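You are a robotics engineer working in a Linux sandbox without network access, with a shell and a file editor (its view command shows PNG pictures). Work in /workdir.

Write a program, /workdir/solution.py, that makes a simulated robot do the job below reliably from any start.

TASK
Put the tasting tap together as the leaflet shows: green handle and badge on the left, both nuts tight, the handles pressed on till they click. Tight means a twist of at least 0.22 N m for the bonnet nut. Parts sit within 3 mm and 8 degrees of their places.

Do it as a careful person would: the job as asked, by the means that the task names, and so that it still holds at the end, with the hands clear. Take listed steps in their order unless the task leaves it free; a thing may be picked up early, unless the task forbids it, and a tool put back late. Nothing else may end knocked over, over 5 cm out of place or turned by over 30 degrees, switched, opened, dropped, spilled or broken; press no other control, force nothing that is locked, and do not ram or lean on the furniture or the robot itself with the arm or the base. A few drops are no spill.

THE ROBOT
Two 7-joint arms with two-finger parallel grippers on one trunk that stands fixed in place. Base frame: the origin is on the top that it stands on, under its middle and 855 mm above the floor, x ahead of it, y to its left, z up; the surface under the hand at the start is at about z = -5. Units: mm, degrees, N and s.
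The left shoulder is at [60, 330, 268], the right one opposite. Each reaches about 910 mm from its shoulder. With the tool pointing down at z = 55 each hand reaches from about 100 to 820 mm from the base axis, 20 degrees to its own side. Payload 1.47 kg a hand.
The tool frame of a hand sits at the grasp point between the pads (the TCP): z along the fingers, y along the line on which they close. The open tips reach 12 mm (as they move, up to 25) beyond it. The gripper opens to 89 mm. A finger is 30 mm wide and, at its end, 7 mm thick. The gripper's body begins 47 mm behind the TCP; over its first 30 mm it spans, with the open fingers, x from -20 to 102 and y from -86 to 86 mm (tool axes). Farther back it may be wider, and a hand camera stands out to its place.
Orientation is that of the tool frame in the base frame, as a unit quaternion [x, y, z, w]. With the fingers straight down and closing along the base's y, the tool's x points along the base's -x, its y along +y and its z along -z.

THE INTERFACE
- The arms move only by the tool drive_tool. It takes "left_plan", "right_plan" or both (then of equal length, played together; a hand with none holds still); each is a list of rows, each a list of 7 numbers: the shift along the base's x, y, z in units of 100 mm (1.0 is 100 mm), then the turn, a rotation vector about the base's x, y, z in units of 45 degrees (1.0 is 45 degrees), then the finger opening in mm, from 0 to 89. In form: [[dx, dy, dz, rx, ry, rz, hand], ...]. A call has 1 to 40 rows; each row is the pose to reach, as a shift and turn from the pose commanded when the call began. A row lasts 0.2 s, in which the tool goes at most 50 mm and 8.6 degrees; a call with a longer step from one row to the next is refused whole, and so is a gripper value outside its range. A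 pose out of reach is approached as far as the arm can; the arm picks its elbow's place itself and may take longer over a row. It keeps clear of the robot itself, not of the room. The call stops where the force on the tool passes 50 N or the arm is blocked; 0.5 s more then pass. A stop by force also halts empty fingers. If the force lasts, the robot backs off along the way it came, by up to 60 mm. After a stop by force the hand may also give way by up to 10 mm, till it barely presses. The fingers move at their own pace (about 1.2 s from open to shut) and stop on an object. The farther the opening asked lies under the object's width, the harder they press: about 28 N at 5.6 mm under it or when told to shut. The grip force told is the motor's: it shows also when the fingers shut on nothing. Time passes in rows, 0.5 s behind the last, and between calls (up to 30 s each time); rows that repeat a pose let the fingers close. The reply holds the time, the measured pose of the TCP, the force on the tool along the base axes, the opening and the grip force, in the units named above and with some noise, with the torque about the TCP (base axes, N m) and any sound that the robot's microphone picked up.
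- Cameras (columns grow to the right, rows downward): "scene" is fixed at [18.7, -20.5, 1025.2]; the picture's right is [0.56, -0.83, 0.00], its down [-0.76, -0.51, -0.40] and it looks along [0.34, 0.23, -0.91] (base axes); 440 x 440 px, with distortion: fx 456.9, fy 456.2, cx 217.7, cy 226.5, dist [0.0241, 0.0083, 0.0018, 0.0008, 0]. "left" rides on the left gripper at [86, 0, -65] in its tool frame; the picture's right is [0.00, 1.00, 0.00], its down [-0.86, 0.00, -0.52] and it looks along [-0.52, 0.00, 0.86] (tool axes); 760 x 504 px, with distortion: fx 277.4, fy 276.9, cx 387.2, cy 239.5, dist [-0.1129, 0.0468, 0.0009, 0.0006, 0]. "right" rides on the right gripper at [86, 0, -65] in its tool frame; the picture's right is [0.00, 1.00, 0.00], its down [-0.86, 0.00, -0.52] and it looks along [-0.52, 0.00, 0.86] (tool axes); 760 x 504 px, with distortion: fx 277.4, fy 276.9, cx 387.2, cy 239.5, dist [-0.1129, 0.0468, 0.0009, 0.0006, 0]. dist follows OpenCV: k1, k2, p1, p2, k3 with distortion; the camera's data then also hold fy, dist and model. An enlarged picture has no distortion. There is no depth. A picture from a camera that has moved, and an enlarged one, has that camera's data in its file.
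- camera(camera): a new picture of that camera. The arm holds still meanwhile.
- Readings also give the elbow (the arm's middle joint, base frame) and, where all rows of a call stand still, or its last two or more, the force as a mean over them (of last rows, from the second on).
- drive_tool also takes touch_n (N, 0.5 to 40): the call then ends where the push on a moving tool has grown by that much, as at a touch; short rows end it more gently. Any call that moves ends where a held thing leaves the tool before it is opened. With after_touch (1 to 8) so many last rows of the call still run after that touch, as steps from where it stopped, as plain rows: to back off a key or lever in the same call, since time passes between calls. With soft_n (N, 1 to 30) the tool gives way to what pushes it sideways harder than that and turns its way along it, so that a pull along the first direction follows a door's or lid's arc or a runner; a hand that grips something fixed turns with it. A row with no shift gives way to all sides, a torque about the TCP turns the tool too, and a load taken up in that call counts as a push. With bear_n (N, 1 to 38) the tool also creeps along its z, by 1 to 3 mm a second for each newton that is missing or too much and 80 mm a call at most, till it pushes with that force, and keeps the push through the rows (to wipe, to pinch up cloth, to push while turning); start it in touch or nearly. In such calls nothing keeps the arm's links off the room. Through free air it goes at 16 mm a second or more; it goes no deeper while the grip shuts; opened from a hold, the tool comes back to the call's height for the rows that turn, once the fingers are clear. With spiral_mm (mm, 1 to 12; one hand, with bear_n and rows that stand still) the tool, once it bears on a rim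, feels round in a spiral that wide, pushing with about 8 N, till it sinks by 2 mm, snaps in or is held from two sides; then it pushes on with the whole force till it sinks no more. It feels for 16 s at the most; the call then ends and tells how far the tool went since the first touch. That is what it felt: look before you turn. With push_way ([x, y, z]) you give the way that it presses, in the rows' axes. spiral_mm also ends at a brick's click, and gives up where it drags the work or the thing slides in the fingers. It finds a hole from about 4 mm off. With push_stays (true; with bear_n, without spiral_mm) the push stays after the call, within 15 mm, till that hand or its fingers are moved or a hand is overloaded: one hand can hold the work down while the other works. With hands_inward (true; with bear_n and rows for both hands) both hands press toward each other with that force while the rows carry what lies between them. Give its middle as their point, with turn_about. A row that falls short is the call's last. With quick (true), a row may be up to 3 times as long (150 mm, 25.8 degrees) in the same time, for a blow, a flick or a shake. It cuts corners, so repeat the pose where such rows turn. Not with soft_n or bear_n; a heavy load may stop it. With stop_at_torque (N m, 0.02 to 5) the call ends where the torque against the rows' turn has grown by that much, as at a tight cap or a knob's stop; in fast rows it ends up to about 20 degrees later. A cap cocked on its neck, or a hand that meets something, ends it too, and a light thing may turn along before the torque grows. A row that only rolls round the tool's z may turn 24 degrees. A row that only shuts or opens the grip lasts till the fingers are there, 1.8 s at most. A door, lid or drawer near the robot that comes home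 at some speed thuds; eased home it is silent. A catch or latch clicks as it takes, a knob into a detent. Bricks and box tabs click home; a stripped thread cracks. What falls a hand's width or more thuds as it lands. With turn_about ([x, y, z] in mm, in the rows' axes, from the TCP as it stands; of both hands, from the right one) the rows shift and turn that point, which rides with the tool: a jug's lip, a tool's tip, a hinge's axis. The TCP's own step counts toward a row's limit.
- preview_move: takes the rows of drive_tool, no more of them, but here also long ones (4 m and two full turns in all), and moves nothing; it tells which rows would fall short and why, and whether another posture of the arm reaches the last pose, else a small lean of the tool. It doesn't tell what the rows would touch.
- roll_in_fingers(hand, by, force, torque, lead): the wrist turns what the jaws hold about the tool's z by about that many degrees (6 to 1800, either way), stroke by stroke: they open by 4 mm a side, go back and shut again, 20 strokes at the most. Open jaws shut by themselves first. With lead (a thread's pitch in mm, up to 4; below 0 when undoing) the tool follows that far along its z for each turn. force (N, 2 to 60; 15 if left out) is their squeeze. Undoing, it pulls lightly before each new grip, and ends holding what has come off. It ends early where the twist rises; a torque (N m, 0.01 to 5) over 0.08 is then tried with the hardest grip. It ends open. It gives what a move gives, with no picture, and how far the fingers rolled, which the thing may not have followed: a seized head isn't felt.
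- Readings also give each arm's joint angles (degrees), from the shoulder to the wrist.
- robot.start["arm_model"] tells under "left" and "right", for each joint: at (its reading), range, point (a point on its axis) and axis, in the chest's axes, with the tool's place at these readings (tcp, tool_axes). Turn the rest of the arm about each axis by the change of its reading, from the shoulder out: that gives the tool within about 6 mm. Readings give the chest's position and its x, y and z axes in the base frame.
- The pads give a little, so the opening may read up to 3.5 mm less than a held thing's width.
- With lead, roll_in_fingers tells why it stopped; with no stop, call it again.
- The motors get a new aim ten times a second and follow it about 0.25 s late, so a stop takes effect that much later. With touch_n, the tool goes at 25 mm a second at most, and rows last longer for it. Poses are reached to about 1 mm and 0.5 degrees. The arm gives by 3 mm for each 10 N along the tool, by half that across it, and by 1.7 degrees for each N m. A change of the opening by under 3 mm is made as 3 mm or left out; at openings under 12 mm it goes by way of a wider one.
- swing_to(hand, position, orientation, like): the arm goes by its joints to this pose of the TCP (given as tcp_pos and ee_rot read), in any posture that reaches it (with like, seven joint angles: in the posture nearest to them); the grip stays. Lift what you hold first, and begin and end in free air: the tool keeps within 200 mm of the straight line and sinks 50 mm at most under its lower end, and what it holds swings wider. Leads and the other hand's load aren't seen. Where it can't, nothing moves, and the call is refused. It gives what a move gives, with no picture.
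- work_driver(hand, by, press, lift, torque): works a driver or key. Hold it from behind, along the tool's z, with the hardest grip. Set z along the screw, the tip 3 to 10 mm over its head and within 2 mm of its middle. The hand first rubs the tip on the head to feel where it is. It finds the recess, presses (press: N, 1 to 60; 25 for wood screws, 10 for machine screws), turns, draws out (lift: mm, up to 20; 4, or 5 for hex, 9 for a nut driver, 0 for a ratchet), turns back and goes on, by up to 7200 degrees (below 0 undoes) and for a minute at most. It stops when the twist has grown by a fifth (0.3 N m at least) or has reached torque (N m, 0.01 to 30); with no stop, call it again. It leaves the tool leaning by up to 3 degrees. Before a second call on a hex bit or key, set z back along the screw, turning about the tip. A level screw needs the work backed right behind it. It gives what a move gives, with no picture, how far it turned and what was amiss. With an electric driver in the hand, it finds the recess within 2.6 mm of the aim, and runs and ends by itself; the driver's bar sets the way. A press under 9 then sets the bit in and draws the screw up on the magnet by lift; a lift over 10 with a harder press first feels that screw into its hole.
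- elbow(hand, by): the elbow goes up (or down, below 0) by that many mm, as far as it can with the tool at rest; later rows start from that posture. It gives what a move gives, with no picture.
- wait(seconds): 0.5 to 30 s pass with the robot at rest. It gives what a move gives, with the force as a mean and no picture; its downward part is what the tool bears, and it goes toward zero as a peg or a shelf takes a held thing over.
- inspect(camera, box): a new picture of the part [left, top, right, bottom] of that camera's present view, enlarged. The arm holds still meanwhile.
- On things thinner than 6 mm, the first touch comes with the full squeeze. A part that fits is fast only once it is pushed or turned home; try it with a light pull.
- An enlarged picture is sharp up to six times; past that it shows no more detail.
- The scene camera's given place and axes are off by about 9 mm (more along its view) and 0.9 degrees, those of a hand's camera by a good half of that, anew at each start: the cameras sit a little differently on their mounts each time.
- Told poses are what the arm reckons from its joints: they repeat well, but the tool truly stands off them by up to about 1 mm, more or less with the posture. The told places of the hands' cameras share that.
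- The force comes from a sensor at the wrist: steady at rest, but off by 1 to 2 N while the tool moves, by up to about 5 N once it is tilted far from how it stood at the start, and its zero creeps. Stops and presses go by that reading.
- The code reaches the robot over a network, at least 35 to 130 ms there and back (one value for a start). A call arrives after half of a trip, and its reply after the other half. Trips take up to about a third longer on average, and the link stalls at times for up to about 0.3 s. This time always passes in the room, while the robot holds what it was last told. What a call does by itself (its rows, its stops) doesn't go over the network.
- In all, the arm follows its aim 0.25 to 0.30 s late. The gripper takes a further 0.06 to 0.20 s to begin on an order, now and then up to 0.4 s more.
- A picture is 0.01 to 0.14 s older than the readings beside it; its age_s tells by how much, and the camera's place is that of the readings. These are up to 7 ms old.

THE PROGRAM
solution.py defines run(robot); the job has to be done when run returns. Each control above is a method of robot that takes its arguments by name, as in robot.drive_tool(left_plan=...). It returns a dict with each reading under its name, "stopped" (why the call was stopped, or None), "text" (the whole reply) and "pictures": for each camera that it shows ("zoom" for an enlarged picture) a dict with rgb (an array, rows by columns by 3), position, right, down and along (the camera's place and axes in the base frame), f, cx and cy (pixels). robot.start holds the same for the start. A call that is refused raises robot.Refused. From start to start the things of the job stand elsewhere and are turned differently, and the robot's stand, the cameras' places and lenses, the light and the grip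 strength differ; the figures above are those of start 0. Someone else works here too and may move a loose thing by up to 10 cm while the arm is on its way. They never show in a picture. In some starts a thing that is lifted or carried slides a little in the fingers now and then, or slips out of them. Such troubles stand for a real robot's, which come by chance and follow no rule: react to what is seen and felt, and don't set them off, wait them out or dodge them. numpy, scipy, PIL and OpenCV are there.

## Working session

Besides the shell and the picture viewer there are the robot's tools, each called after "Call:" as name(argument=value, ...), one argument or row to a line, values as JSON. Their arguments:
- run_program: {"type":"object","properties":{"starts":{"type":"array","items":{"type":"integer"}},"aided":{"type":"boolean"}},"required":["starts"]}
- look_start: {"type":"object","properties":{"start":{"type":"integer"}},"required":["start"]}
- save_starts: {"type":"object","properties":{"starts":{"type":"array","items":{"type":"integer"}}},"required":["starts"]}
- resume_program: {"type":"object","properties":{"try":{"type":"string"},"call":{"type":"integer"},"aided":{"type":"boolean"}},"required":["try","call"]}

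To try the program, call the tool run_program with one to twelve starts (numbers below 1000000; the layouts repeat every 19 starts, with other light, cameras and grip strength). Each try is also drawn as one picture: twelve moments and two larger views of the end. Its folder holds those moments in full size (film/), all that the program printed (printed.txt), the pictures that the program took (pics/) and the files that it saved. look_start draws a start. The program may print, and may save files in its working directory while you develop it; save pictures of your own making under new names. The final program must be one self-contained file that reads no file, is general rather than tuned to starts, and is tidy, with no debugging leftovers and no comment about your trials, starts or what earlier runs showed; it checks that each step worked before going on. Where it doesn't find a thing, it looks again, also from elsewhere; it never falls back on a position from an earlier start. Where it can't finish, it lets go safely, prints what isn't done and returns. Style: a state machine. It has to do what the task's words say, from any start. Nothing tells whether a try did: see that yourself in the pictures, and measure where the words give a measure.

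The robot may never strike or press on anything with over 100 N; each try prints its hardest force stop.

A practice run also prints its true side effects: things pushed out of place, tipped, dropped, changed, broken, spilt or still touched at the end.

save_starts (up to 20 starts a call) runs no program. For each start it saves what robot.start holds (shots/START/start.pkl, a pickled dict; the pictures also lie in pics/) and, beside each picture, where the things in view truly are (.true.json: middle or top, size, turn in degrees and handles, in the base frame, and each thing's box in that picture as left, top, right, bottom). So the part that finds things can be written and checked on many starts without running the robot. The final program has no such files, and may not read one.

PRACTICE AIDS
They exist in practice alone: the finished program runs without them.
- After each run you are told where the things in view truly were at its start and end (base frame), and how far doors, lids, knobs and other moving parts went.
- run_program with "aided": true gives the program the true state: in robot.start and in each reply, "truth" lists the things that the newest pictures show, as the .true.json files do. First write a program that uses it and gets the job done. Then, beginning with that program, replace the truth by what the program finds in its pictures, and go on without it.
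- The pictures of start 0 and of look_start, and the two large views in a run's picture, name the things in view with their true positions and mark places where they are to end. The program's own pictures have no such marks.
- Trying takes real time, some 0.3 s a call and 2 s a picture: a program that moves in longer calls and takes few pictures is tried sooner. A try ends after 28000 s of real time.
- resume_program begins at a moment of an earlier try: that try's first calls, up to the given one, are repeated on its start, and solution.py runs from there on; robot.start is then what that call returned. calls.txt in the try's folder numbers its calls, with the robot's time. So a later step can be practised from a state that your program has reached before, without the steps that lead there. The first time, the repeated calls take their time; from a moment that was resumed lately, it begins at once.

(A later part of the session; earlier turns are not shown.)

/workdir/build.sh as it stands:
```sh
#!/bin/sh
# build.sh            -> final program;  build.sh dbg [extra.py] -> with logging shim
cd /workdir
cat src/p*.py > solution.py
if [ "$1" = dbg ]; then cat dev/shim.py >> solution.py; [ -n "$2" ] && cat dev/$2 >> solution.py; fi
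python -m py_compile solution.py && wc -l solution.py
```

```bash
cd /workdir && cat src/p6_job.py | head -330
```

```text
# ---------------------------------------------------------------- the job

LOOKOUTS = [(20, 265, 90), (30, 200, 10), (-40, 110, 165)]      # x, y and the camera's heading; mirrored for the right arm
# How far a part may be shifted and turned in the fingers
FIRM, SLID, SWUNG = (0.4, 0.3, 0.4, 0.3, 0.4, 0.3), (3, 0.5, 4, 0.4, 0.8, 0.4), (5, 1, 6, 4, 12, 4)


class State(Enum):
    SURVEY = auto()
    CALIBRATE = auto()
    FIND = auto()
    APPROACH = auto()
    DRAG = auto()
    GRASP = auto()
    CARRY = auto()
    HOLD_OUT = auto()
    TAKE_OVER = auto()
    INSERT = auto()
    CHECK = auto()
    TIGHTEN = auto()
    PRESS = auto()
    SET_DOWN = auto()
    RECOVER = auto()
    FINISH = auto()
    DONE = auto()


class Job:
    """The state machine. Each state is a method that returns the next state; any trouble leads to RECOVER."""
    PATIENCE = 12       # troubles in one step after which the job is given up

    def __init__(self, robot):
        self.robot = robot
        self.arms = {side: Arm(robot, side) for side in ("right", "left")}
        self.arm = self.arms["right"]       # the arm at work
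        self.todo, self.done, self.loose = leaflet(), [], []
        self.first_views = {}               # what each calibrated arm saw from its lookouts before anything was moved
        self.take = self.grip = None        # how the part in work is taken, and the tool's pose in its frame
        self.holding = False
        self.begin_step()

    def begin_step(self):
        self.troubles, self.offered, self.fastened = 0, False, False

    def run(self):
        state = State.SURVEY
        while state is not State.DONE:
            try:
                state = getattr(self, state.name.lower())()
            except (Trouble, self.robot.Refused) as trouble:
                print(f"{state.name}: {trouble}")
                self.troubles += 1
                state = State.RECOVER
            if state is not State.DONE and self.troubles > self.PATIENCE + 4 * (state in (State.RECOVER, State.SET_DOWN)):
                state = State.FINISH

    # What the states share

    @property
    def step(self):
        return self.todo[0]

    @property
    def play(self):
        """How far a seat may be off its known place. The tower stands loose, so after troubles it is sought more widely."""
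        return 1 + min(self.troubles, 6) / 2

    @property
    def wanted(self):
        return [part for part in self.loose if part.shape is self.step.shape]

    def nearest_arms(self):
        """Both arms, first the one on whose side the wanted parts lie."""
        side = np.mean([(inv(self.arm.tower) @ part.pose)[1, 3] for part in self.wanted])
        return sorted(self.arms.values(), key=lambda arm: -side * arm.sign)

    def other(self, arm):
        return self.arms["left" if arm.side == "right" else "right"]

    def assembly(self, arm, but=None):
        """Balls that cover what sits on top of the tower, but for that on one tap."""
        seated = self.done + (self.todo[:1] if self.offered and not self.holding else [])
        balls = [moved(step.seat, step.shape.balls) for step in seated if step.shape is not GRID and (but is None or step.tap != but)]
        return moved(arm.tower, np.concatenate(balls + [moved(TAPS[side] @ shift(z=COLLAR_Z), COLLAR.balls) for side in TAPS if side != but]))

    def planner(self, part=None, tap=None, arm=None):
        """A planner that avoids everything but the given part with its holder, and what is on the given tap."""
        arm = arm or self.arm
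        holders = moved(arm.tower, HOLDER_BALLS)
        if part is not None and angle(part.pose[:3, 2], UP) < 10:
            holders = holders[np.linalg.norm(holders[:, :2] - part.pose[:2, 3], axis=1) > 6]
        loose = [other.balls for other in self.loose if other is not part]
        if self.holding and arm is not self.arm:
            loose.append(moved(self.arm.tool, self.load(self.grip)))
        return Planner(arm, self.other(arm), np.concatenate([holders, self.assembly(arm, tap), *loose]), self.troubles)

    def go(self, paths, penalty=0.0, tap=None):
        """Takes the hand to the start of the best of some paths in the tower's frame. Gives that path's index, or None."""
        arm = self.arm
        load, opening, margin = (self.load(self.grip), arm.release, -1) if self.holding else (None, arm.width, 1)
        choices = self.planner(tap=tap).choices(arm.tower @ np.array(paths), [opening], penalty, margin)
        for _, index, q in sorted(choices, key=lambda choice: choice[0] + apart(arm.q, choice[2]))[:12]:
            if self.planner().travel(q, load):
                return index
        return None

    def reach(self, paths):
        """Takes either empty hand to the start of one of some paths to the seat, and gives that path."""
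        for arm in (self.arm, self.other(self.arm)):
            self.use(arm)
            index = self.go(paths, tap=self.step.tap)
            if index is not None:
                return arm.tower @ np.array(paths[index])
        raise Trouble(f"no hand finds a way to the {self.step.name}")

    def look_out(self, index):
        """Takes the arm at work to one of the places from which it sees its half of the board. It parks at the first."""
        arm, (x, y, spin) = self.arm, LOOKOUTS[index]
        poses = [shift(x, arm.sign * y - 15, z) @ turn(z=arm.sign * spin) @ turn(x=180) for z in (400, 340)]
        if np.linalg.norm(step_between(arm.tool, arm.tower @ poses[0])) > 3 and self.go([[pose] for pose in poses], np.array([0, 9])) is None:
            raise Trouble(f"the {arm.side} arm finds no way to its lookout")

    def use(self, arm):
        if arm is not self.arm:
            self.look_out(0)
            self.arm = arm

    def ways_to_take(self, arm, parts):
        """The ways in which an arm can take one of the parts to its seat, and those in which it can only move it."""
        step, direct, others = self.step, [], []
        for room, part in product((20, 9), parts):
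            if not direct or direct[0].cost > 7:
                takes = self.planner(part, arm=arm).takes(part, step.handling, room)
                direct += self.planner(part, step.tap, arm).transfers(takes, arm.tower @ step.seat, step.handling)
                others += takes[:12:3]
                direct.sort(key=lambda take: take.cost)
        return direct, sorted(others, key=lambda take: take.cost)

    def prospect(self, part):
        """The cost of taking a part to its seat with the arm at work."""
        return min((take.cost for take in self.ways_to_take(self.arm, [part])[0]), default=50)

    def load(self, grip):
        """Balls that cover the part, in the frame of the tool that holds it."""
        return moved(inv(grip), self.step.shape.balls)

    def measure_grip(self, *sigmas):
        """Finds how the part sits in the fingers. They don't shut on a soft part, so only the picture tells that it is gone."""
        arm = self.arm
        arm.settle()
        fit = arm.measure(self.step.shape, arm.tool @ inv(self.grip), *sigmas, pivot=arm.tool @ shift(z=18))
        self.holding = (fit.edges > 0.65 or fit.colour > 0.1) if self.step.handling.squeeze else arm.width > 3
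        if fit.edges < 0.45 or not self.holding:
            raise Trouble(f"the {self.step.name} isn't seen in the fingers")
        self.grip = inv(fit.pose) @ arm.tool

    def measure_seat(self):
        """The seat's pose, as the camera sees it from where the hand is. Notes it if the tower has moved."""
        seat = self.arm.tower @ self.step.seat
        if self.step.landmark is None:
            return seat
        shape, height = self.step.landmark
        fit = self.arm.measure(shape, seat @ shift(z=height), (0.8 * self.play, 0.8 * self.play, 0.15, 0, 0, 0))
        offset = place(fit.pose) - along(seat, height)
        if fit.edges < 0.5 or np.linalg.norm(offset) > 2.5 * self.play:
            return seat
        if fit.edges > 0.7 and np.linalg.norm(offset) > 2:
            for arm in self.arms.values():
                arm.tower = shift(*offset) @ arm.tower
        return shift(*offset) @ seat

    def feel_in(self, goal, enough, search=False):
        """Lowers the held part gently till the tool is at goal, giving way to what guides it. Tells whether it got there."""
        arm, idle, aside = self.arm, self.arm.force, np.zeros(3)
        for _ in range(4):
            before = arm.tool[2, 3]
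            arm.line(shift(*aside) @ shift(z=-1.5) @ goal, 2, touch=5)
            if arm.tool[2, 3] - goal[2, 3] < enough or arm.tool[2, 3] > before - 0.5:
                break
            aside += 0.2 * (arm.force - idle) * [1, 1, 0]
        if search and arm.tool[2, 3] - goal[2, 3] > enough:
            arm.bear(10, spiral_mm=3)
        return arm.tool[2, 3] - goal[2, 3] < enough

    def let_go(self, way_out):
        self.arm.grip(self.arm.release)
        self.holding = False
        for pose in way_out:
            self.arm.line(pose, 15)

    def upright_grips(self, pose):
        """Of the grips that can't be told from the present one, those in which the tool is steepest with the part at pose."""
        grips = self.step.handling.alike(self.grip)
        slopes = angle((pose @ grips)[:, :3, 2], -UP)
        return grips[slopes < slopes.min() + 3]

    def resting_places(self):
        """Where the held part could be put for a new grip: its free holders, and the spots with most room for it and the hand.
        There it lies in a way in which it can rest, or else just as it is held."""
        arm, shape, planner = self.arm, self.step.shape, self.planner()
        places = [Part(shape, arm.tower @ shift(*spot), IN_HOLDER) for spot in HOLDERS.get(shape, ()) if shape.middle > TALL]
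        places = [part for part in places if all(ball_gap(part.balls, other.balls) > 0 for other in self.loose)]
        spots = np.array(list(product(range(-120, 101, 10), arm.sign * np.arange(140, 301, 20), [0])))
        tilts = [(tilt, RESTING) for tilt, _ in shape.rests if shape.middle * tilt[2, 2] < TALL]
        as_held = turn(x=180) @ inv(self.grip) @ shift(*place(self.grip))
        for (tilt, sigma), way in product(tilts + [(as_held, ANYHOW)], range(0, 360, 30)):
            poses = twist(np.c_[spots, 0 * spots]) @ shape.resting(tilt, way)
            outline, poses = apply(poses, shape.extent), arm.tower @ poses
            flat = (within(outline, BOARD, -15) & ~within(outline, BASE, 5) & (outline[..., 0] < RAIL - 5)).all(1)
            room = np.where(flat, ball_gap(moved(poses, shape.balls), planner.balls), 0)
            hand_room = planner.hand_gaps(poses @ self.upright_grips(poses[0])[0], arm.release)[1]
            merit = np.minimum(room, 45) + 3 * np.minimum(hand_room, 15) + spots[:, 0] / 50
            places += [Part(shape, poses[i], sigma) for i in np.argsort(-merit) if room[i] > 6][:15:7]
        return places

    # The states

    def survey(self):
        """Finds the board, and takes both hands to its ends."""
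        views = [View(self.robot.camera(camera="scene")["pictures"]["scene"])] + [arm.camera() for arm in self.arms.values()]
        tower, score = find_board(views)
        if score < 0.15:
            self.arm.line(shift(x=-20) @ self.arm.aim @ turn(z=10))
            raise Trouble("the work board isn't seen")
        for self.arm in self.arms.values():
            self.arm.tower, self.arm.opening = tower, 40.0
            through_frame = max((inv(tower) @ self.arm.tool)[1, 3] - 240, 0)
            self.arm.line(shift(*(-through_frame * tower[:3, 1])) @ self.arm.aim)
            self.look_out(0)
        ends = {arm: arm.camera() for arm in self.arms.values()}
        tower, _ = find_board([*views[1:], *ends.values()])
        for arm, view in ends.items():
            arm.tower, arm.gains = tower, arm.gains / colour_cast(view, tower)
        self.first_views = {}
        return State.CALIBRATE

    def calibrate(self):
        """Measures the tower and the camera's mount and looks round, with one arm after the other."""
        self.use(next(arm for arm in self.arms.values() if arm not in self.first_views))
        arm, calibration = self.arm, Calibration(self.arm)
        for spin, roll, pitch in ((170, 0, 0), (100, -35, 0), (10, -10, -25), (60, 20, -10), (140, -10, -30), (50, -20, 20), (90, 0, 0)):
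            poses = [[shift(-30, 0, 192) @ turn(arm.sign * roll * share, pitch * share) @ turn(z=arm.sign * spin + more)
                      @ turn(x=180) @ shift(z=-95)] for share in (1, 0.7, 0.4, 0) for more in (0, -15, 15)]
            if self.go(poses, np.repeat([0, 2, 4, 6], 3)) is not None:
                calibration.look()
            if len(calibration.looks) >= 5 and calibration.error < 2:
                break
        else:
            raise Trouble(f"the {arm.side} camera doesn't see the taps well")
        views = {}
        for index in reversed(range(len(LOOKOUTS))):
            self.look_out(index)
            views[index] = arm.camera()
        self.first_views[arm] = views
        return State.FIND if len(self.first_views) == 2 else State.CALIBRATE

    def find(self):
        """Looks for all loose parts, from one lookout after the other till the wanted one is among them."""
        wanted, shapes = self.step.shape, [step.shape for step in self.todo]
        first = self.arms["left" if wanted in LEFT_PARTS else "right"]
        self.loose, seen = [part for part in self.loose if part.shape is not wanted], []
        for index, arm in product(np.roll(range(len(LOOKOUTS)), -(self.troubles // 3)), (first, self.other(first))):
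            self.use(arm)
            self.look_out(index)
            search = Search(arm, arm.camera(), self.first_views[arm][index], self.assembly(arm))
            for shape in sorted(dict.fromkeys(shapes), key=lambda shape: (PLAINNESS.index(shape.colour), -shape.size)):
                if shape is wanted:
                    seen += search.parts(shape, shapes.count(shape))
                elif (shape in LEFT_PARTS) == (arm.side == "left"):
                    parts = search.parts(shape, shapes.count(shape))
                    parts += [replace(part, score=min(part.score, CLEAR)) for part in self.loose if part.shape is shape]
                    self.loose = [part for part in self.loose if part.shape is not shape] + clearest(parts, shapes.count(shape))
            if any(part.score > CLEAR for part in seen):
                seen = [part for part in seen if part.score > CLEAR]
                break
        if not seen:
            self.offered = True
            raise Trouble(f"the {self.step.name} isn't found")
        self.loose += clearest(seen, shapes.count(wanted))
        return State.APPROACH

    def approach(self):
        """Takes the open hand over a part, with a grip that suits the seat or else one that gets the part elsewhere."""
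        spare = []
        for arm in self.nearest_arms() + [None]:
            takes, others = self.ways_to_take(arm, self.wanted) if arm else (spare, [])
            spare = spare + others
            for take in takes[:12]:
                if arm is None or self.planner(take.part, arm=arm).route(take.q, take.then, take.hold.width, self.load(take.grip)):
                    self.use(take.arm)
                    self.arm.grip(take.opening)
                    if self.planner().travel(take.q):
                        self.take = take
                        return State.GRASP
        return State.DRAG

    def drag(self):
        """Draws a part that no grip reaches into the open, gently and only as far as nothing resists."""
        for arm, part in product(self.nearest_arms(), [part for part in self.wanted if part.sigma != IN_HOLDER]):
            for way, q in islice(self.planner(part, arm=arm).drags(part, self.step.handling), 12):
                self.use(arm)
                arm.grip(0)
                if self.planner().travel(q):
                    if arm.line(way[1], 4, touch=3):
                        raise Trouble(f"something is in the way of the {self.step.name}")
                    arm.line(way[2], 2, touch=3)
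                    arm.lift(-1)
                    for a, b in pairwise(way[2:]):
                        arm.line(b @ inv(a) @ arm.aim, 1.5, touch=8)
                    self.troubles += 1
                    return State.FIND
        raise Trouble(f"the {self.step.name} is out of reach")

    def grasp(self):
        """Measures the part from close by and once more on the way down, takes it and lifts it."""
        step, arm, take, part = self.step, self.arm, self.take, self.take.part
        for stage in (1, 3):
            seen, planned = Closeup(arm, [part]).part(), part.pose
            if seen is None or seen.score < CLEAR - 0.01 * self.troubles - 0.04:
                raise Trouble(f"the {step.name} is no longer where it was")
            part.pose, part.sigma, way = seen.pose, seen.sigma, way_down(seen.pose @ take.grip)
            if np.linalg.norm(step_between(planned @ take.grip, way[-1])) > 7:
                self.troubles += 1
                return State.APPROACH
            arm.line(way[stage], 4, touch=5)
            if np.linalg.norm(place(arm.tool) - place(way[stage])) > 3:
                raise Trouble(f"something is in the way of the {step.name}")
        under_tips = self.planner(part).hand_gaps(arm.aim[None], take.hold.width)[0][0]
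        if under_tips < 3 and part.sigma != IN_HOLDER:      # a flat part needs all of the pads that it can get
            arm.line(shift(z=-under_tips - 0.5) @ arm.aim, 2, touch=3)
```

```bash
cd /workdir && cat src/p6_job.py | tail -n +331; cat dev/fakeall.sh
```

```text
        arm.grip(step.handling.squeeze)
        if not 0.6 * take.hold.width < arm.width < take.hold.width + 5:
            self.let_go(way[:1])
            raise Trouble(f"the fingers missed the {step.name}")
        self.holding, self.grip = True, inv(part.pose) @ arm.tool
        self.loose.remove(part)
        if arm.line(way[1], 6) or arm.line(way[0]):
            raise Trouble(f"the {step.name} didn't come along")
        return State.CARRY

    def carry(self):
        """Takes the part to the start of its way in, if the grip allows that."""
        step = self.step
        self.measure_grip(SLID, SWUNG)
        if step.shape is GRID and self.grip[2, 2] > 0:
            return State.HOLD_OUT
        self.offered, grips = True, step.handling.alike(self.grip)
        ways = [way_in(step.seat, step.handling, grip) for grip in grips]
        index = self.go(ways, step.handling.reversal(grips, self.grip), step.tap) if self.take.hold.seats else None
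        if index is None:
            self.troubles += 1
            return State.SET_DOWN
        self.grip = grips[index]
        return State.INSERT

    def hold_out(self):
        """Brings a part that is held from below face to face with the other hand, high over the tower."""
        step, handling, giver, taker = self.step, self.step.handling, self.arm, self.other(self.arm)
        planner = self.planner(arm=taker)
        suited = [hold for hold in handling.holds if hold.seats and planner.puts(hold, taker.tower @ step.seat, handling)]
        meetings = [shift(x, y, z) @ turn(x=90 * giver.sign) @ turn(z=spin)
                    for x, y, z, spin in product((-30, 50), (-100, 0), (330, 400), range(0, 360, 45))]
        options = [(tool, hold, grip) for tool, hold in product(meetings, suited or handling.holds[:1]) for grip in handling.alike(hold.grip)]
        paths = [[tool @ inv(self.grip) @ grip @ shift(z=z) for z in (-70, 0)] for tool, _, grip in options]
        costs, joints = planner.rate(taker.tower @ np.array(paths), [30], 5)
        index = self.go([[tool @ shift(z=-90), tool] for tool, _, _ in options], costs.min(1) + [hold.cost for _, hold, _ in options])
        if index is None:
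            raise Trouble(f"the hands find no place to pass the {step.name}")
        tool, hold, grip = options[index]
        part = Part(step.shape, taker.tower @ tool @ inv(self.grip), HELD_OUT)
        self.take = Take(0, taker, part, hold, grip, joints[index, costs[index].argmin()], 30)
        taker.grip(self.take.opening)
        if not self.planner(arm=taker).travel(self.take.q) or giver.line(giver.tower @ tool, 15):
            raise Trouble("the hands don't get to each other")
        return State.TAKE_OVER

    def take_over(self):
        """The other hand measures the part that is held out and takes it; only then the first one lets go."""
        take, taker, start = self.take, self.take.arm, self.take.arm.aim
        for distance in (25, 0):
            fit = taker.measure(take.part.shape, take.part.pose, take.part.sigma)
            if not fit.good or taker.line(fit.pose @ take.grip @ shift(z=-distance), 3, touch=4):
                break
        else:
            taker.grip(self.step.handling.squeeze)
        if abs(taker.width - take.hold.width) > 3:
            taker.grip(take.opening)
            taker.line(start, 15)
            raise Trouble(f"the {taker.side} hand doesn't get hold of the {self.step.name}")
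        try:
            self.let_go([self.arm.aim @ shift(z=-90)])
            self.look_out(0)
        finally:
            self.arm, self.holding, self.grip = taker, True, take.grip
        return State.CARRY

    def insert(self):
        """Lines the part up with its seat by sight, feels it in and lets go."""
        step, arm, handling = self.step, self.arm, self.step.handling
        arm.sounds, seat = "", self.measure_seat()
        self.measure_grip(FIRM, SLID, SWUNG)
        way = [seat @ shift(*mark) @ self.grip for mark in handling.way_in]
        if any(arm.line(pose, 4, touch=5) for pose in way):
            raise Trouble(f"the {step.name} met something on its way in")
        if not self.feel_in(seat @ shift(z=handling.proud) @ self.grip, handling.enough, self.troubles and not handling.squeeze):
            raise Trouble(f"the {step.name} doesn't go in")
        self.let_go(way[::-1])
        return State.CHECK

    def check(self):
        """Looks whether the part is on its seat, if need be from other sides too, and whether it is still to be fastened."""
        step, play = self.step, self.play
        seat, proud = self.arm.tower @ step.seat, step.handling.proud
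        over = shift(step.seat[0, 3], step.seat[1, 3], max(step.seat[2, 3] + 140, 310))
        for spin in (None, 170, 90):
            if spin and self.go([[over @ turn(z=self.arm.sign * spin + more) @ turn(x=180)] for more in (0, -20, 20)]) is None:
                continue
            fit = self.arm.measure(step.shown, seat @ shift(z=0 if self.fastened else proud),
                                   (play, play, 1, 1, 1, 2), (play, play, 5, 2, 2, 2))
            x, y, height = apply(inv(seat) @ fit.pose, [step.shown.middle * UP])[0] - step.shown.middle * UP
            if fit.good and np.hypot(x, y) < 1 + 2 * play and -3 < height < proud + 3 and angle(fit.pose[:3, 2], UP) < 8:
                break
        else:
            self.offered = self.fastened = False
            raise Trouble(f"the {step.name} isn't on its seat")
        if proud and not (self.fastened and height < 3):
            self.troubles += self.fastened
            return State.TIGHTEN if step.shape is NUT else State.PRESS
        self.done.append(self.todo.pop(0))
        self.begin_step()
        return State.FIND if self.todo else State.FINISH

    def tighten(self):
        """Screws the nut down till the wrist feels the torque."""
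        rest = self.step.seat @ shift(z=self.step.handling.proud)
        above, *_, hold = self.reach([[rest @ turn(z=spin + roll) @ shift(z=z) @ turn(x=180)
                                       for z, roll in ((95, 0), (28, -65), (28, 65), (28, 0))] for spin in ALL_ROUND])
        arm, nut, play = self.arm, self.arm.tower @ rest, 0.7 * self.play
        arm.grip(52)
        fit = arm.measure(NUT, nut, (play, play, 0.3, 0, 0, 0), (play, play, 4, 0, 0, 0))
        if not fit.good or arm.line(fit.pose @ inv(nut) @ hold, 5, touch=6):
            raise Trouble(f"the fingers don't get round the {self.step.name}")
        for _ in range(4):
            stopped = arm.read(self.robot.roll_in_fingers(hand=arm.side, by=1260, force=15, torque=NUT_TORQUE, lead=THREAD_PITCH))
            if stopped or arm.tool[2, 3] < hold[2, 3] - 12:
                break
        arm.aim, arm.opening = arm.tool, arm.width
        arm.lift(above[2, 3] - arm.tool[2, 3])
        if "torque asked for" not in str(stopped):
            raise Trouble(f"the {self.step.name} didn't come tight ({stopped})")
        self.fastened = True
        return State.CHECK

    def press(self):
        """Presses the handle down with the shut fingers, harder and harder till it clicks."""
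        top = self.step.seat @ shift(z=85 + fingertip(0))
        _, touch = self.reach([[top @ turn(z=spin) @ shift(z=z) @ turn(x=180) for z in (20, -5)] for spin in ALL_ROUND])
        arm = self.arm
        arm.grip(0)
        arm.line(touch, 2, touch=4)
        for force in (22, 30, 38, 38):
            arm.bear(force)
            arm.drive([(0, 0, -0.5 * min(self.troubles, 4), 0, 0, 0)] * 2)
            if "snap" in arm.sounds or "click" in arm.sounds:
                self.fastened = True
                break
        arm.lift(40)
        arm.aim = arm.tool
        arm.grip(40)
        if not self.fastened:
            raise Trouble(f"the {self.step.name} didn't click")
        return State.CHECK

    def set_down(self):
        """Puts the part down, if possible where it can be taken with a grip that suits its seat."""
        arm, options = self.arm, []
        for rest in self.resting_places():
            grips = self.upright_grips(rest.pose)[:None if rest.sigma == IN_HOLDER else 1]
            paths = np.array([way_down(shift(z=height) @ rest.pose @ grip) for height in (0, 4, 10, 20) for grip in grips])
            penalty = np.repeat([0, 2, 5, 30], len(grips)) + 60 * (rest.sigma == ANYHOW)
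            choices = self.planner(rest).choices(paths, [arm.width, arm.release], penalty)
            options += [(cost + apart(arm.q, q) + angle(rest.pose[:3, 2], UP) / 60, rest, paths[i], q) for cost, i, q in choices[:1]]
        options = sorted(options, key=lambda option: option[0])[:24:2]
        for _, rest, way, q in sorted(options, key=lambda option: option[0] + self.prospect(option[1])):
            if self.planner().travel(q, self.load(self.grip)):
                if not self.feel_in(way[-1], 4 if rest.sigma == IN_HOLDER else 15):
                    raise Trouble(f"the {self.step.name} can't be put down here")
                self.let_go(way[:1])
                self.offered = False
                return State.FIND
        raise Trouble(f"there is no place to put the {self.step.name} down")

    def recover(self):
        """Backs off, and goes on from what the hand holds."""
        arm, squeeze = self.arm, self.step.handling.squeeze
        arm.aim = arm.tool
        if len(self.first_views) < 2:
            return State.SURVEY
        self.planner(self.take and self.take.part, self.step.tap).back_off()
        self.holding = self.holding and arm.width > max(squeeze + 0.3, 2)
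        if self.holding:
            return State.SET_DOWN if self.troubles % 4 == 0 or self.troubles >= self.PATIENCE else State.CARRY
        arm.grip(max(arm.opening, 40))
        return State.CHECK if self.offered else State.FIND

    def finish(self):
        """Takes the hands clear and tells what is left."""
        try:
            self.look_out(0)
        except (Trouble, self.robot.Refused) as trouble:
            print(f"FINISH: {trouble}")
        print("Not done: " + ", ".join(step.name for step in self.todo) if self.todo else "The tap is assembled.")
        return State.DONE


def run(robot):
    Job(robot).run()
cd /workdir/dev; echo "$@" | tr ' ' '\n' | xargs -P2 -I{} sh -c 'python fake.py {} > /tmp/fake_{}.txt 2>&1'; for s in "$@"; do uniq /tmp/fake_$s.txt | tail -12 | cut -c1-200 | tr '\n' '|' | sed 's/   */ /g;s/The tap is assembled./OK/'; echo; done
```

```bash
cd /workdir && timeout 570 sh dev/fakeall.sh 0 1 2 3 4 5 6 7 8 9 10 11 12 13 14 15 16 17 18
```

```text
0: OK| robot 664 s, cpu 39 s, calls 434|
1: HIDDEN insert green handle NUT 0.0|OK| robot 687 s, cpu 41 s, calls 435|
2: HIDDEN insert green handle NUT 0.21|OK| robot 707 s, cpu 48 s, calls 447|
3: OK| robot 668 s, cpu 38 s, calls 431|
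4: OK| robot 664 s, cpu 37 s, calls 427|
5: HIDDEN insert green handle NUT 0.0|OK| robot 683 s, cpu 39 s, calls 437|
6: OK| robot 668 s, cpu 40 s, calls 432|
7: HIDDEN insert green handle NUT 0.0|OK| robot 695 s, cpu 36 s, calls 442|
8: OK| robot 689 s, cpu 42 s, calls 439|
9: OK| robot 778 s, cpu 97 s, calls 487|
10: OK| robot 690 s, cpu 39 s, calls 441|
11: OK| robot 670 s, cpu 37 s, calls 430|
12: OK| robot 673 s, cpu 39 s, calls 431|
13: OK| robot 654 s, cpu 41 s, calls 424|
14: OK| robot 658 s, cpu 41 s, calls 425|
15: HIDDEN insert white handle NUT 0.0|OK| robot 745 s, cpu 96 s, calls 471|
16: OK| robot 671 s, cpu 38 s, calls 432|
17: OK| robot 673 s, cpu 39 s, calls 431|
18: OK| robot 675 s, cpu 37 s, calls 437|
```

```bash
cd /workdir && cat dev/x_drop4.py; cat dev/drops.py
```

```text
# ---- emulated drops: parts are let fall several times
import random
random.seed()
D.left = {'drip grid': 1, 'left lever': 1, 'right lever': 1, 'left seal ring': 1, 'right seal ring': 2, 'right bonnet nut': 1, 'green badge': 1, 'white badge': 2, 'white handle': 1}
D.origin = {}
_insert, _grasp, _finish = Job.insert, Job.grasp, Job.finish
def _g(self):
    D.origin.setdefault(self.step.name, place(inv(self.arm.tower) @ self.take.part.pose)); return _grasp(self)
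def _i(self):
    st, arm = self.step, self.arm
    if D.left.get(st.name):
        D.left[st.name] -= 1; a, b = D.origin[st.name], place(st.seat); self.troubles = 0; high = random.random() < .5; flip = st.shape is GRID and D.left[st.name] < 2
        for k in range(14):
            t = random.uniform(0.1, 1) if high else 0
            p = a + t * (b - a) + [random.uniform(-15, 15), random.uniform(-15, 15), 0]
            p[2] = (random.uniform(130, 200) + 100 * t if high else random.uniform(45, 110)) + 5 * k
            poses = [shift(*p)]
            if flip and k < 8: poses = [shift(random.uniform(20, 90), random.uniform(170, 270), 130 + 15 * k) @ turn(z=z) @ turn(y=y) for z in range(-40, 41, 20) for y in (-98, 98)]
            ways = [(m, g) for m in poses for g in st.handling.alike(self.grip)]
            i = self.go([[m @ g] for m, g in ways])
            if i is not None:
                w = arm.opening; log('DROP', st.name, _rel(arm.tool @ inv(self.grip)))
                arm.grip(min(arm.width + 14, 89)); arm.grip(w); self.troubles = 0; raise Trouble('dropped ' + st.name)
    return _insert(self)
def _fin(self):
    if self.todo and len(self.first_views) == 2:
        st = self.todo.pop(0); print('GAVE UP', st.name); log('GAVEUP', st.name); self.begin_step()
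        if self.holding: self.let_go([])
        if st.shape is LEVER: self.todo = [s for s in self.todo if s.tap != st.tap]
        if self.todo: return State.FIND
    return _finish(self)
def _tight(self): self.done.append(self.todo.pop(0)); self.begin_step(); return State.FIND
Job.insert, Job.grasp, Job.finish, Job.tighten = _i, _g, _fin, _tight
_print = print
def print(*a, **k):
    if k or str(a[0]).startswith(('GAVE', 'Not', 'The')): _print(*a, **k)
# drops.py STARTS: per step the drop, the best finder fit after it and the troubles
import sys,re,glob,itertools
AB={'is out of reach':'reach',"isn't found":'nofind',"isn't on its seat":'noseat','no longer':'gone','in the way':'block','missed':'miss',"doesn't go in":'noin',"can't be put":'noput','no place':'noplace',"isn't seen in":'unseen','stopped on':'STOP','met something':'met',"come along":'slip','no way':'noway','finds a way':'noway'}
for s in sys.argv[1:]:
    L=open(sorted(glob.glob(f'/workdir/runs/*_start{s}'))[-1]+'/log.txt').read().split('\n'); cur=None; rec=[]
    for l in L:
        m=re.match(r'\[(\d+) \d+s\] STATE (\w+) (.*)',l)
        if m:
            st=m[2]
            if cur is None or cur['name']!=m[3]: cur=dict(name=m[3],drop='',fit=(0,''),tr=[],res='ok',n=m[1],nf=0); rec.append(cur)
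            if st in ('set_down','drag','take_over'): cur['tr'].append({'s':'SD','d':'DRAG@'+m[1],'t':'HO@'+m[1]}[st[0]])
            if st=='find' and cur['drop']: cur['nf']+=1
        elif ' DROP ' in l:
            cur=dict(name=cur['name'],drop='',fit=(0,''),tr=[],res='ok',n=0,nf=0); rec.append(cur); cur['drop']=re.sub(r'\.\d','',l[l.index('('):].split(' ')[0])+')'; cur['n']=l[1:].split()[0]
        elif 'GAVEUP' in l: cur['res']='FAIL'
        elif 'TROUBLE' in l and 'dropped' not in l: cur['tr'].append(next((v for k,v in AB.items() if k in l),l[-40:]))
        elif ' seen ' in l and cur['nf']==1 and st=='find':
            sh=l.split()[3]; k=cur['name'].split()
            if sh.lower() in (k[-1],k[-1]+'_'+k[0]) and not re.search(r'tilt 0\.[0-3]@',l) :
                sc=float(l.split()[-1][1:])
                if sc>cur['fit'][0]: cur['fit']=(sc,l[1:].split()[0]+re.sub(r'\.\d','',l[l.index('('):l.index(' x@')]).replace('tilt ','t')+')')
    for r in rec:
        if r['name'] and (r['tr'] or r['res']!='ok'): print(s,r['n'],r['name'].replace('bonnet ','').replace('seal ',''),r['res'],r['drop'],'->',r['fit'][1],r['fit'][0],' '.join(k+(str(n) if (n:=len(list(g)))>1 else '') for k,g in itertools.groupby(t for t in r['tr'] if t!='noseat')))
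    print(s,'clean:',[r['name'].split()[-1] for r in rec if r['drop'] and not r['tr'] and r['res']=='ok'])
```

```bash
cd /workdir && sed -i 's/flip = st.shape is GRID and D.left\[st.name\] < 2/flip = False/' dev/x_drop4.py && ./build.sh dbg x_drop4.py && rm -rf /tmp/src_034 && cp -r src /tmp/src_034; df -h /workdir /tmp | tail -2
```

```text
1952 solution.py
/dev/vda        252G   14G   68G  17% /
/dev/vda        252G   14G   68G  17% /
```

Call:
run_program(
  starts=[240,241,242,244,246,247],
  aided=true,
)

```text
start 240: the program ran to its end; ended at 2302 s after 1285 calls; force stops 0; side effects: none; picture: runs/034_start240/film.png
truly, at the start (base frame, mm): drip grid middle [456.0, 252.0, 22.0], turned -97.0 degrees; tap lever middle [364.0, 319.0, 45.0], turned -97.0 degrees; seal ring middle [280.0, 330.0, 22.0], turned -97.0 degrees; tap badge middle [397.0, -224.0, 39.0], turned -97.0 degrees; tap lever middle [353.0, 230.0, 45.0], turned -97.0 degrees; seal ring middle [268.0, 240.0, 22.0], turned -97.0 degrees; tap badge middle [408.0, -140.0, 39.0], turned -97.0 degrees; bonnet nut middle [214.0, -116.0, 17.0], turned -97.0 degrees; tap handle middle [298.0, -212.0, 49.0], turned -97.0 degrees; bonnet nut middle [263.0, -304.0, 14.0], turned 61.0 degrees; tap handle middle [308.0, -127.0, 49.0], turned -97.0 degrees; tap tower middle [339.0, 40.0, 109.0], turned -97.0 degrees; crown cap middle [407.0, -435.0, 272.0], turned -59.0 degrees; crown cap middle [310.0, -431.0, 272.0], turned -83.0 degrees; blue work board middle [334.0, 41.0, 16.0], turned -97.0 degrees; tap leaflet middle [627.0, 188.0, 131.0], turned -99.0 degrees
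truly, at the end (base frame, mm): drip grid middle [284.0, 46.0, 34.0], turned -97.0 degrees; tap lever middle [302.0, -14.0, 205.0], turned -16.0 degrees; seal ring middle [317.0, 102.0, 202.0], turned -169.0 degrees; tap badge middle [402.0, 59.0, 229.0], turned -97.0 degrees; tap lever middle [316.0, 101.0, 205.0], turned -95.0 degrees; seal ring middle [303.0, -13.0, 202.0], turned -19.0 degrees; tap badge middle [396.0, 6.0, 229.0], turned 84.0 degrees; bonnet nut middle [317.0, 102.0, 205.0], turned -37.0 degrees; tap handle middle [316.0, 101.0, 266.0], turned -112.0 degrees; bonnet nut middle [302.0, -14.0, 205.0], turned 77.0 degrees; tap handle middle [302.0, -14.0, 266.0], turned -106.0 degrees; crown cap middle [310.0, -431.0, 272.0], turned -83.0 degrees; crown cap middle [407.0, -435.0, 272.0], turned -59.0 degrees; crown cap middle [321.0, -568.0, 272.0], turned -105.0 degrees; crown cap middle [416.0, -557.0, 272.0], turned -119.0 degrees; crown cap middle [504.0, -518.0, 272.0], turned -85.0 degrees
truly, parts that move: right curtain slides from 0 (shut) to 806 (open) mm: 644.6 at the start, 644.6 to 644.6 on the way, 644.6 at the end; ring pull turns from 0 (shut) to 85 (open) degrees: -0 at the start, -0 to -0 on the way, -0 at the end
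The tap is assembled.

start 241: the program ran to its end; ended at 4166 s after 2373 calls; force stops 0; side effects: curtains redge was changed; picture: runs/034_start241/film.png
truly, at the start (base frame, mm): drip grid middle [517.0, 141.0, 22.0], turned -105.0 degrees; tap lever middle [435.0, 220.0, 44.0], turned -105.0 degrees; seal ring middle [352.0, 242.0, 22.0], turned -105.0 degrees; tap badge middle [394.0, -322.0, 39.0], turned -105.0 degrees; tap lever middle [411.0, 133.0, 44.0], turned -105.0 degrees; seal ring middle [329.0, 155.0, 22.0], turned -105.0 degrees; tap badge middle [415.0, -240.0, 39.0], turned -105.0 degrees; bonnet nut middle [227.0, -190.0, 17.0], turned -105.0 degrees; tap handle middle [297.0, -297.0, 49.0], turned -105.0 degrees; bonnet nut middle [227.0, -276.0, 17.0], turned -128.0 degrees; tap handle middle [319.0, -215.0, 49.0], turned -105.0 degrees; tap tower middle [372.0, -53.0, 109.0], turned -105.0 degrees; blue work board middle [367.0, -52.0, 15.0], turned -105.0 degrees; crown cap middle [279.0, -515.0, 271.0], turned -91.0 degrees; crown cap middle [375.0, -533.0, 271.0], turned -67.0 degrees; bean packet middle [315.0, 449.0, 58.0], turned -105.0 degrees
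truly, at the end (base frame, mm): drip grid middle [319.0, -38.0, 34.0], turned -105.0 degrees; tap lever middle [328.0, -101.0, 204.0], turned 90.0 degrees; tap badge middle [437.0, -42.0, 229.0], turned 75.0 degrees; tap lever middle [358.0, 11.0, 204.0], turned -105.0 degrees; tap badge middle [497.0, -124.0, 25.0], turned 27.0 degrees; bonnet nut middle [358.0, 11.0, 205.0], turned -166.0 degrees; tap handle middle [358.0, 11.0, 266.0], turned -120.0 degrees; bonnet nut middle [328.0, -101.0, 205.0], turned -151.0 degrees; tap handle middle [328.0, -101.0, 266.0], turned 144.0 degrees; crown cap middle [279.0, -515.0, 271.0], turned -91.0 degrees; crown cap middle [375.0, -533.0, 271.0], turned -67.0 degrees; crown cap middle [271.0, -652.0, 271.0], turned -113.0 degrees; crown cap middle [366.0, -655.0, 271.0], turned -127.0 degrees; crown cap middle [459.0, -628.0, 271.0], turned -93.0 degrees; ring pull middle [157.0, -536.0, 161.0], turned to -0.0 degrees (shut 0.0, open 85.0); beer bottle middle [279.0, -515.0, 135.0], turned -91.0 degrees
truly, parts that move: right curtain slides from 0 (shut) to 806 (open) mm: 644.6 at the start, 644.6 to 664.7 on the way, 664.7 at the end; ring pull turns from 0 (shut) to 85 (open) degrees: -0 at the start, -0 to -0 on the way, -0 at the end
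GAVE UP white badge
The tap is assembled.

start 242: the program ran to its end; ended at 3404 s after 1781 calls; force stops 0; side effects: none; picture: runs/034_start242/film.png
truly, at the start (base frame, mm): drip grid middle [487.0, 173.0, 15.0], turned -102.0 degrees; tap lever middle [400.0, 247.0, 38.0], turned -102.0 degrees; seal ring middle [317.0, 265.0, 15.0], turned -102.0 degrees; tap badge middle [390.0, -297.0, 32.0], turned -102.0 degrees; tap lever middle [382.0, 159.0, 38.0], turned -102.0 degrees; seal ring middle [298.0, 176.0, 15.0], turned -102.0 degrees; tap badge middle [407.0, -214.0, 32.0], turned -102.0 degrees; bonnet nut middle [247.0, -187.0, 10.0], turned 138.0 degrees; tap handle middle [292.0, -277.0, 42.0], turned -102.0 degrees; bonnet nut middle [224.0, -297.0, 10.0], turned -102.0 degrees; tap handle middle [309.0, -193.0, 42.0], turned -102.0 degrees; tap tower middle [353.0, -29.0, 102.0], turned -102.0 degrees; crown cap middle [383.0, -508.0, 264.0], turned -64.0 degrees; crown cap middle [286.0, -496.0, 264.0], turned -88.0 degrees; blue work board middle [348.0, -28.0, 9.0], turned -102.0 degrees; beer bottle middle [383.0, -508.0, 128.0], turned -64.0 degrees
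truly, at the end (base frame, mm): drip grid middle [490.0, 73.0, 33.0], turned -80.0 degrees; tap lever middle [335.0, 34.0, 198.0], turned -172.0 degrees; tap badge middle [439.0, -134.0, 13.0], turned 17.0 degrees; tap lever middle [311.0, -80.0, 198.0], turned -97.0 degrees; seal ring middle [297.0, -59.0, 15.0], turned -126.0 degrees; tap badge middle [368.0, -85.0, 183.0], turned 34.0 degrees; bonnet nut middle [335.0, 34.0, 198.0], turned -159.0 degrees; tap handle middle [335.0, 34.0, 259.0], turned -117.0 degrees; bonnet nut middle [312.0, -80.0, 198.0], turned -27.0 degrees; tap handle middle [311.0, -80.0, 259.0], turned -85.0 degrees; crown cap middle [286.0, -496.0, 264.0], turned -88.0 degrees; crown cap middle [383.0, -508.0, 264.0], turned -64.0 degrees; crown cap middle [287.0, -633.0, 264.0], turned -110.0 degrees; crown cap middle [382.0, -630.0, 264.0], turned -124.0 degrees; crown cap middle [473.0, -598.0, 264.0], turned -90.0 degrees; ring pull middle [166.0, -524.0, 155.0], turned to -0.0 degrees (shut 0.0, open 85.0)
truly, parts that move: right curtain slides from 0 (shut) to 806 (open) mm: 644.6 at the start, 644.6 to 644.6 on the way, 644.6 at the end; ring pull turns from 0 (shut) to 85 (open) degrees: -0 at the start, -0 to -0 on the way, -0 at the end
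GAVE UP drip grid
GAVE UP right seal ring
GAVE UP green badge
The tap is assembled.

start 244: the program ran to its end; ended at 2799 s after 1555 calls; force stops 0; side effects: tap ring wheat on the floor; picture: runs/034_start244/film.png
truly, at the start (base frame, mm): drip grid middle [434.0, 287.0, 22.0], turned -92.0 degrees; tap lever middle [336.0, 345.0, 44.0], turned -92.0 degrees; seal ring middle [251.0, 348.0, 22.0], turned -92.0 degrees; tap badge middle [417.0, -193.0, 39.0], turned -92.0 degrees; tap lever middle [332.0, 255.0, 44.0], turned -92.0 degrees; seal ring middle [248.0, 258.0, 22.0], turned -92.0 degrees; tap badge middle [420.0, -108.0, 39.0], turned -92.0 degrees; bonnet nut middle [209.0, -92.0, 17.0], turned 175.0 degrees; tap handle middle [317.0, -190.0, 49.0], turned -92.0 degrees; bonnet nut middle [222.0, -186.0, 17.0], turned -92.0 degrees; tap handle middle [320.0, -105.0, 49.0], turned -92.0 degrees; tap tower middle [336.0, 65.0, 109.0], turned -92.0 degrees; crown cap middle [446.0, -402.0, 271.0], turned -54.0 degrees; tap leaflet middle [610.0, 215.0, 130.0], turned -94.0 degrees; blue work board middle [331.0, 65.0, 15.0], turned -92.0 degrees; beer bottle middle [348.0, -407.0, 135.0], turned -78.0 degrees
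truly, at the end (base frame, mm): drip grid middle [281.0, 67.0, 34.0], turned -92.0 degrees; tap lever middle [308.0, 124.0, 204.0], turned 146.0 degrees; tap badge middle [396.0, 90.0, 229.0], turned -92.0 degrees; tap lever middle [304.0, 8.0, 204.0], turned -165.0 degrees; tap badge middle [395.0, 36.0, 229.0], turned -94.0 degrees; bonnet nut middle [308.0, 124.0, 204.0], turned -124.0 degrees; tap handle middle [308.0, 124.0, 266.0], turned -107.0 degrees; bonnet nut middle [304.0, 8.0, 204.0], turned -53.0 degrees; tap handle middle [304.0, 8.0, 266.0], turned 156.0 degrees; ring pull middle [235.0, -454.0, 161.0], turned to -0.0 degrees (shut 0.0, open 85.0); beer bottle middle [348.0, -407.0, 135.0], turned -78.0 degrees; beer bottle middle [446.0, -402.0, 135.0], turned -54.0 degrees; tap tower middle [336.0, 65.0, 109.0], turned -92.0 degrees; right curtain middle [168.0, 674.0, 356.0], slid to 644.6 (shut 0.0, open 806.0); tap leaflet middle [610.0, 215.0, 130.0], turned -94.0 degrees; wheat beer can middle [236.0, -455.0, 81.0], turned -104.0 degrees
truly, parts that move: ring pull turns from 0 (shut) to 85 (open) degrees: -0 at the start, -0 to -0 on the way, -0 at the end; right curtain slides from 0 (shut) to 806 (open) mm: 644.6 at the start, 644.6 to 644.6 on the way, 644.6 at the end
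GAVE UP right seal ring
The tap is assembled.

start 246: the program ran to its end; ended at 3109 s after 1729 calls; force stops 0; side effects: none; picture: runs/034_start246/film.png
truly, at the start (base frame, mm): drip grid middle [389.0, 407.0, 20.0], turned -79.0 degrees; tap lever middle [280.0, 441.0, 42.0], turned -79.0 degrees; seal ring middle [196.0, 425.0, 20.0], turned -79.0 degrees; tap badge middle [482.0, -64.0, 37.0], turned -79.0 degrees; tap lever middle [297.0, 353.0, 42.0], turned -79.0 degrees; seal ring middle [214.0, 337.0, 20.0], turned -79.0 degrees; tap badge middle [465.0, 19.0, 37.0], turned -79.0 degrees; bonnet nut middle [311.0, -13.0, 15.0], turned -8.0 degrees; tap handle middle [471.0, -136.0, 16.0], turned -136.0 degrees; bonnet nut middle [338.0, -175.0, 15.0], turned 63.0 degrees; tap handle middle [367.0, 0.0, 47.0], turned -79.0 degrees; crown cap middle [558.0, -261.0, 269.0], turned -41.0 degrees; crown cap middle [464.0, -288.0, 269.0], turned -65.0 degrees; tap tower middle [344.0, 169.0, 107.0], turned -79.0 degrees; tap leaflet middle [558.0, 400.0, 128.0], turned -79.0 degrees; beer bottle middle [558.0, -261.0, 133.0], turned -41.0 degrees
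truly, at the end (base frame, mm): drip grid middle [290.0, 157.0, 32.0], turned -79.0 degrees; tap lever middle [326.0, 105.0, 202.0], turned -136.0 degrees; seal ring middle [305.0, 219.0, 200.0], turned -81.0 degrees; tap badge middle [669.0, 264.0, 3.0], turned 167.0 degrees; tap lever middle [305.0, 219.0, 202.0], turned -80.0 degrees; seal ring middle [327.0, 105.0, 200.0], turned -128.0 degrees; tap badge middle [616.0, 55.0, 0.0], turned -129.0 degrees; bonnet nut middle [305.0, 219.0, 203.0], turned 55.0 degrees; tap handle middle [305.0, 219.0, 264.0], turned -31.0 degrees; bonnet nut middle [326.0, 105.0, 203.0], turned 133.0 degrees; tap handle middle [326.0, 105.0, 264.0], turned 127.0 degrees; crown cap middle [464.0, -288.0, 269.0], turned -65.0 degrees; crown cap middle [558.0, -261.0, 269.0], turned -41.0 degrees; ring pull middle [364.0, -360.0, 159.0], turned to -0.0 degrees (shut 0.0, open 85.0); beer bottle middle [464.0, -288.0, 133.0], turned -65.0 degrees; beer bottle middle [558.0, -261.0, 133.0], turned -41.0 degrees
truly, parts that move: right curtain slides from 0 (shut) to 806 (open) mm: 644.6 at the start, 644.6 to 644.6 on the way, 644.6 at the end; ring pull turns from 0 (shut) to 85 (open) degrees: -0 at the start, -0 to -0 on the way, -0 at the end
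GAVE UP right seal ring
GAVE UP green badge
The tap is assembled.

start 247: the program ran to its end; ended at 1829 s after 1150 calls; force stops 0; side effects: tap ring lager on the floor; picture: runs/034_start247/film.png
truly, at the start (base frame, mm): drip grid middle [430.0, 403.0, 15.0], turned -86.0 degrees; tap lever middle [326.0, 452.0, 37.0], turned -86.0 degrees; seal ring middle [242.0, 446.0, 15.0], turned -86.0 degrees; tap badge middle [460.0, -76.0, 32.0], turned -86.0 degrees; tap lever middle [332.0, 362.0, 37.0], turned -86.0 degrees; seal ring middle [247.0, 356.0, 15.0], turned -86.0 degrees; tap badge middle [455.0, 9.0, 32.0], turned -86.0 degrees; bonnet nut middle [301.0, -11.0, 10.0], turned -118.0 degrees; tap handle middle [360.0, -82.0, 42.0], turned -86.0 degrees; bonnet nut middle [287.0, -103.0, 10.0], turned -176.0 degrees; tap handle middle [355.0, 2.0, 42.0], turned -86.0 degrees; tap tower middle [354.0, 173.0, 102.0], turned -86.0 degrees; crown cap middle [510.0, -281.0, 264.0], turned -48.0 degrees; right curtain middle [127.0, 763.0, 350.0], slid to 644.6 (shut 0.0, open 806.0); blue work board middle [349.0, 172.0, 8.0], turned -86.0 degrees; beer bottle middle [510.0, -281.0, 128.0], turned -48.0 degrees
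truly, at the end (base frame, mm): drip grid middle [299.0, 169.0, 27.0], turned -86.0 degrees; tap lever middle [283.0, 527.0, 2.0], turned -177.0 degrees; tap badge middle [412.0, 203.0, 222.0], turned -86.0 degrees; tap lever middle [320.0, 229.0, 197.0], turned -161.0 degrees; seal ring middle [321.0, 229.0, 195.0], turned -89.0 degrees; tap badge middle [415.0, 149.0, 222.0], turned -86.0 degrees; bonnet nut middle [320.0, 229.0, 198.0], turned -59.0 degrees; tap handle middle [320.0, 229.0, 259.0], turned -102.0 degrees; bonnet nut middle [287.0, -103.0, 10.0], turned -176.0 degrees; tap handle middle [355.0, 2.0, 42.0], turned -86.0 degrees; beer bottle middle [413.0, -295.0, 128.0], turned -72.0 degrees; beer bottle middle [510.0, -281.0, 128.0], turned -48.0 degrees; tap leaflet middle [597.0, 374.0, 123.0], turned -86.0 degrees; tap tower middle [354.0, 173.0, 102.0], turned -86.0 degrees; right curtain middle [127.0, 763.0, 350.0], slid to 644.6 (shut 0.0, open 806.0); wheat beer can middle [305.0, -354.0, 74.0], turned -98.0 degrees
truly, parts that move: right curtain slides from 0 (shut) to 806 (open) mm: 644.6 at the start, 644.6 to 644.6 on the way, 644.6 at the end; ring pull turns from 0 (shut) to 85 (open) degrees: -0 at the start, -0 to -0 on the way, -0 at the end
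GAVE UP right lever
The tap is assembled.
```

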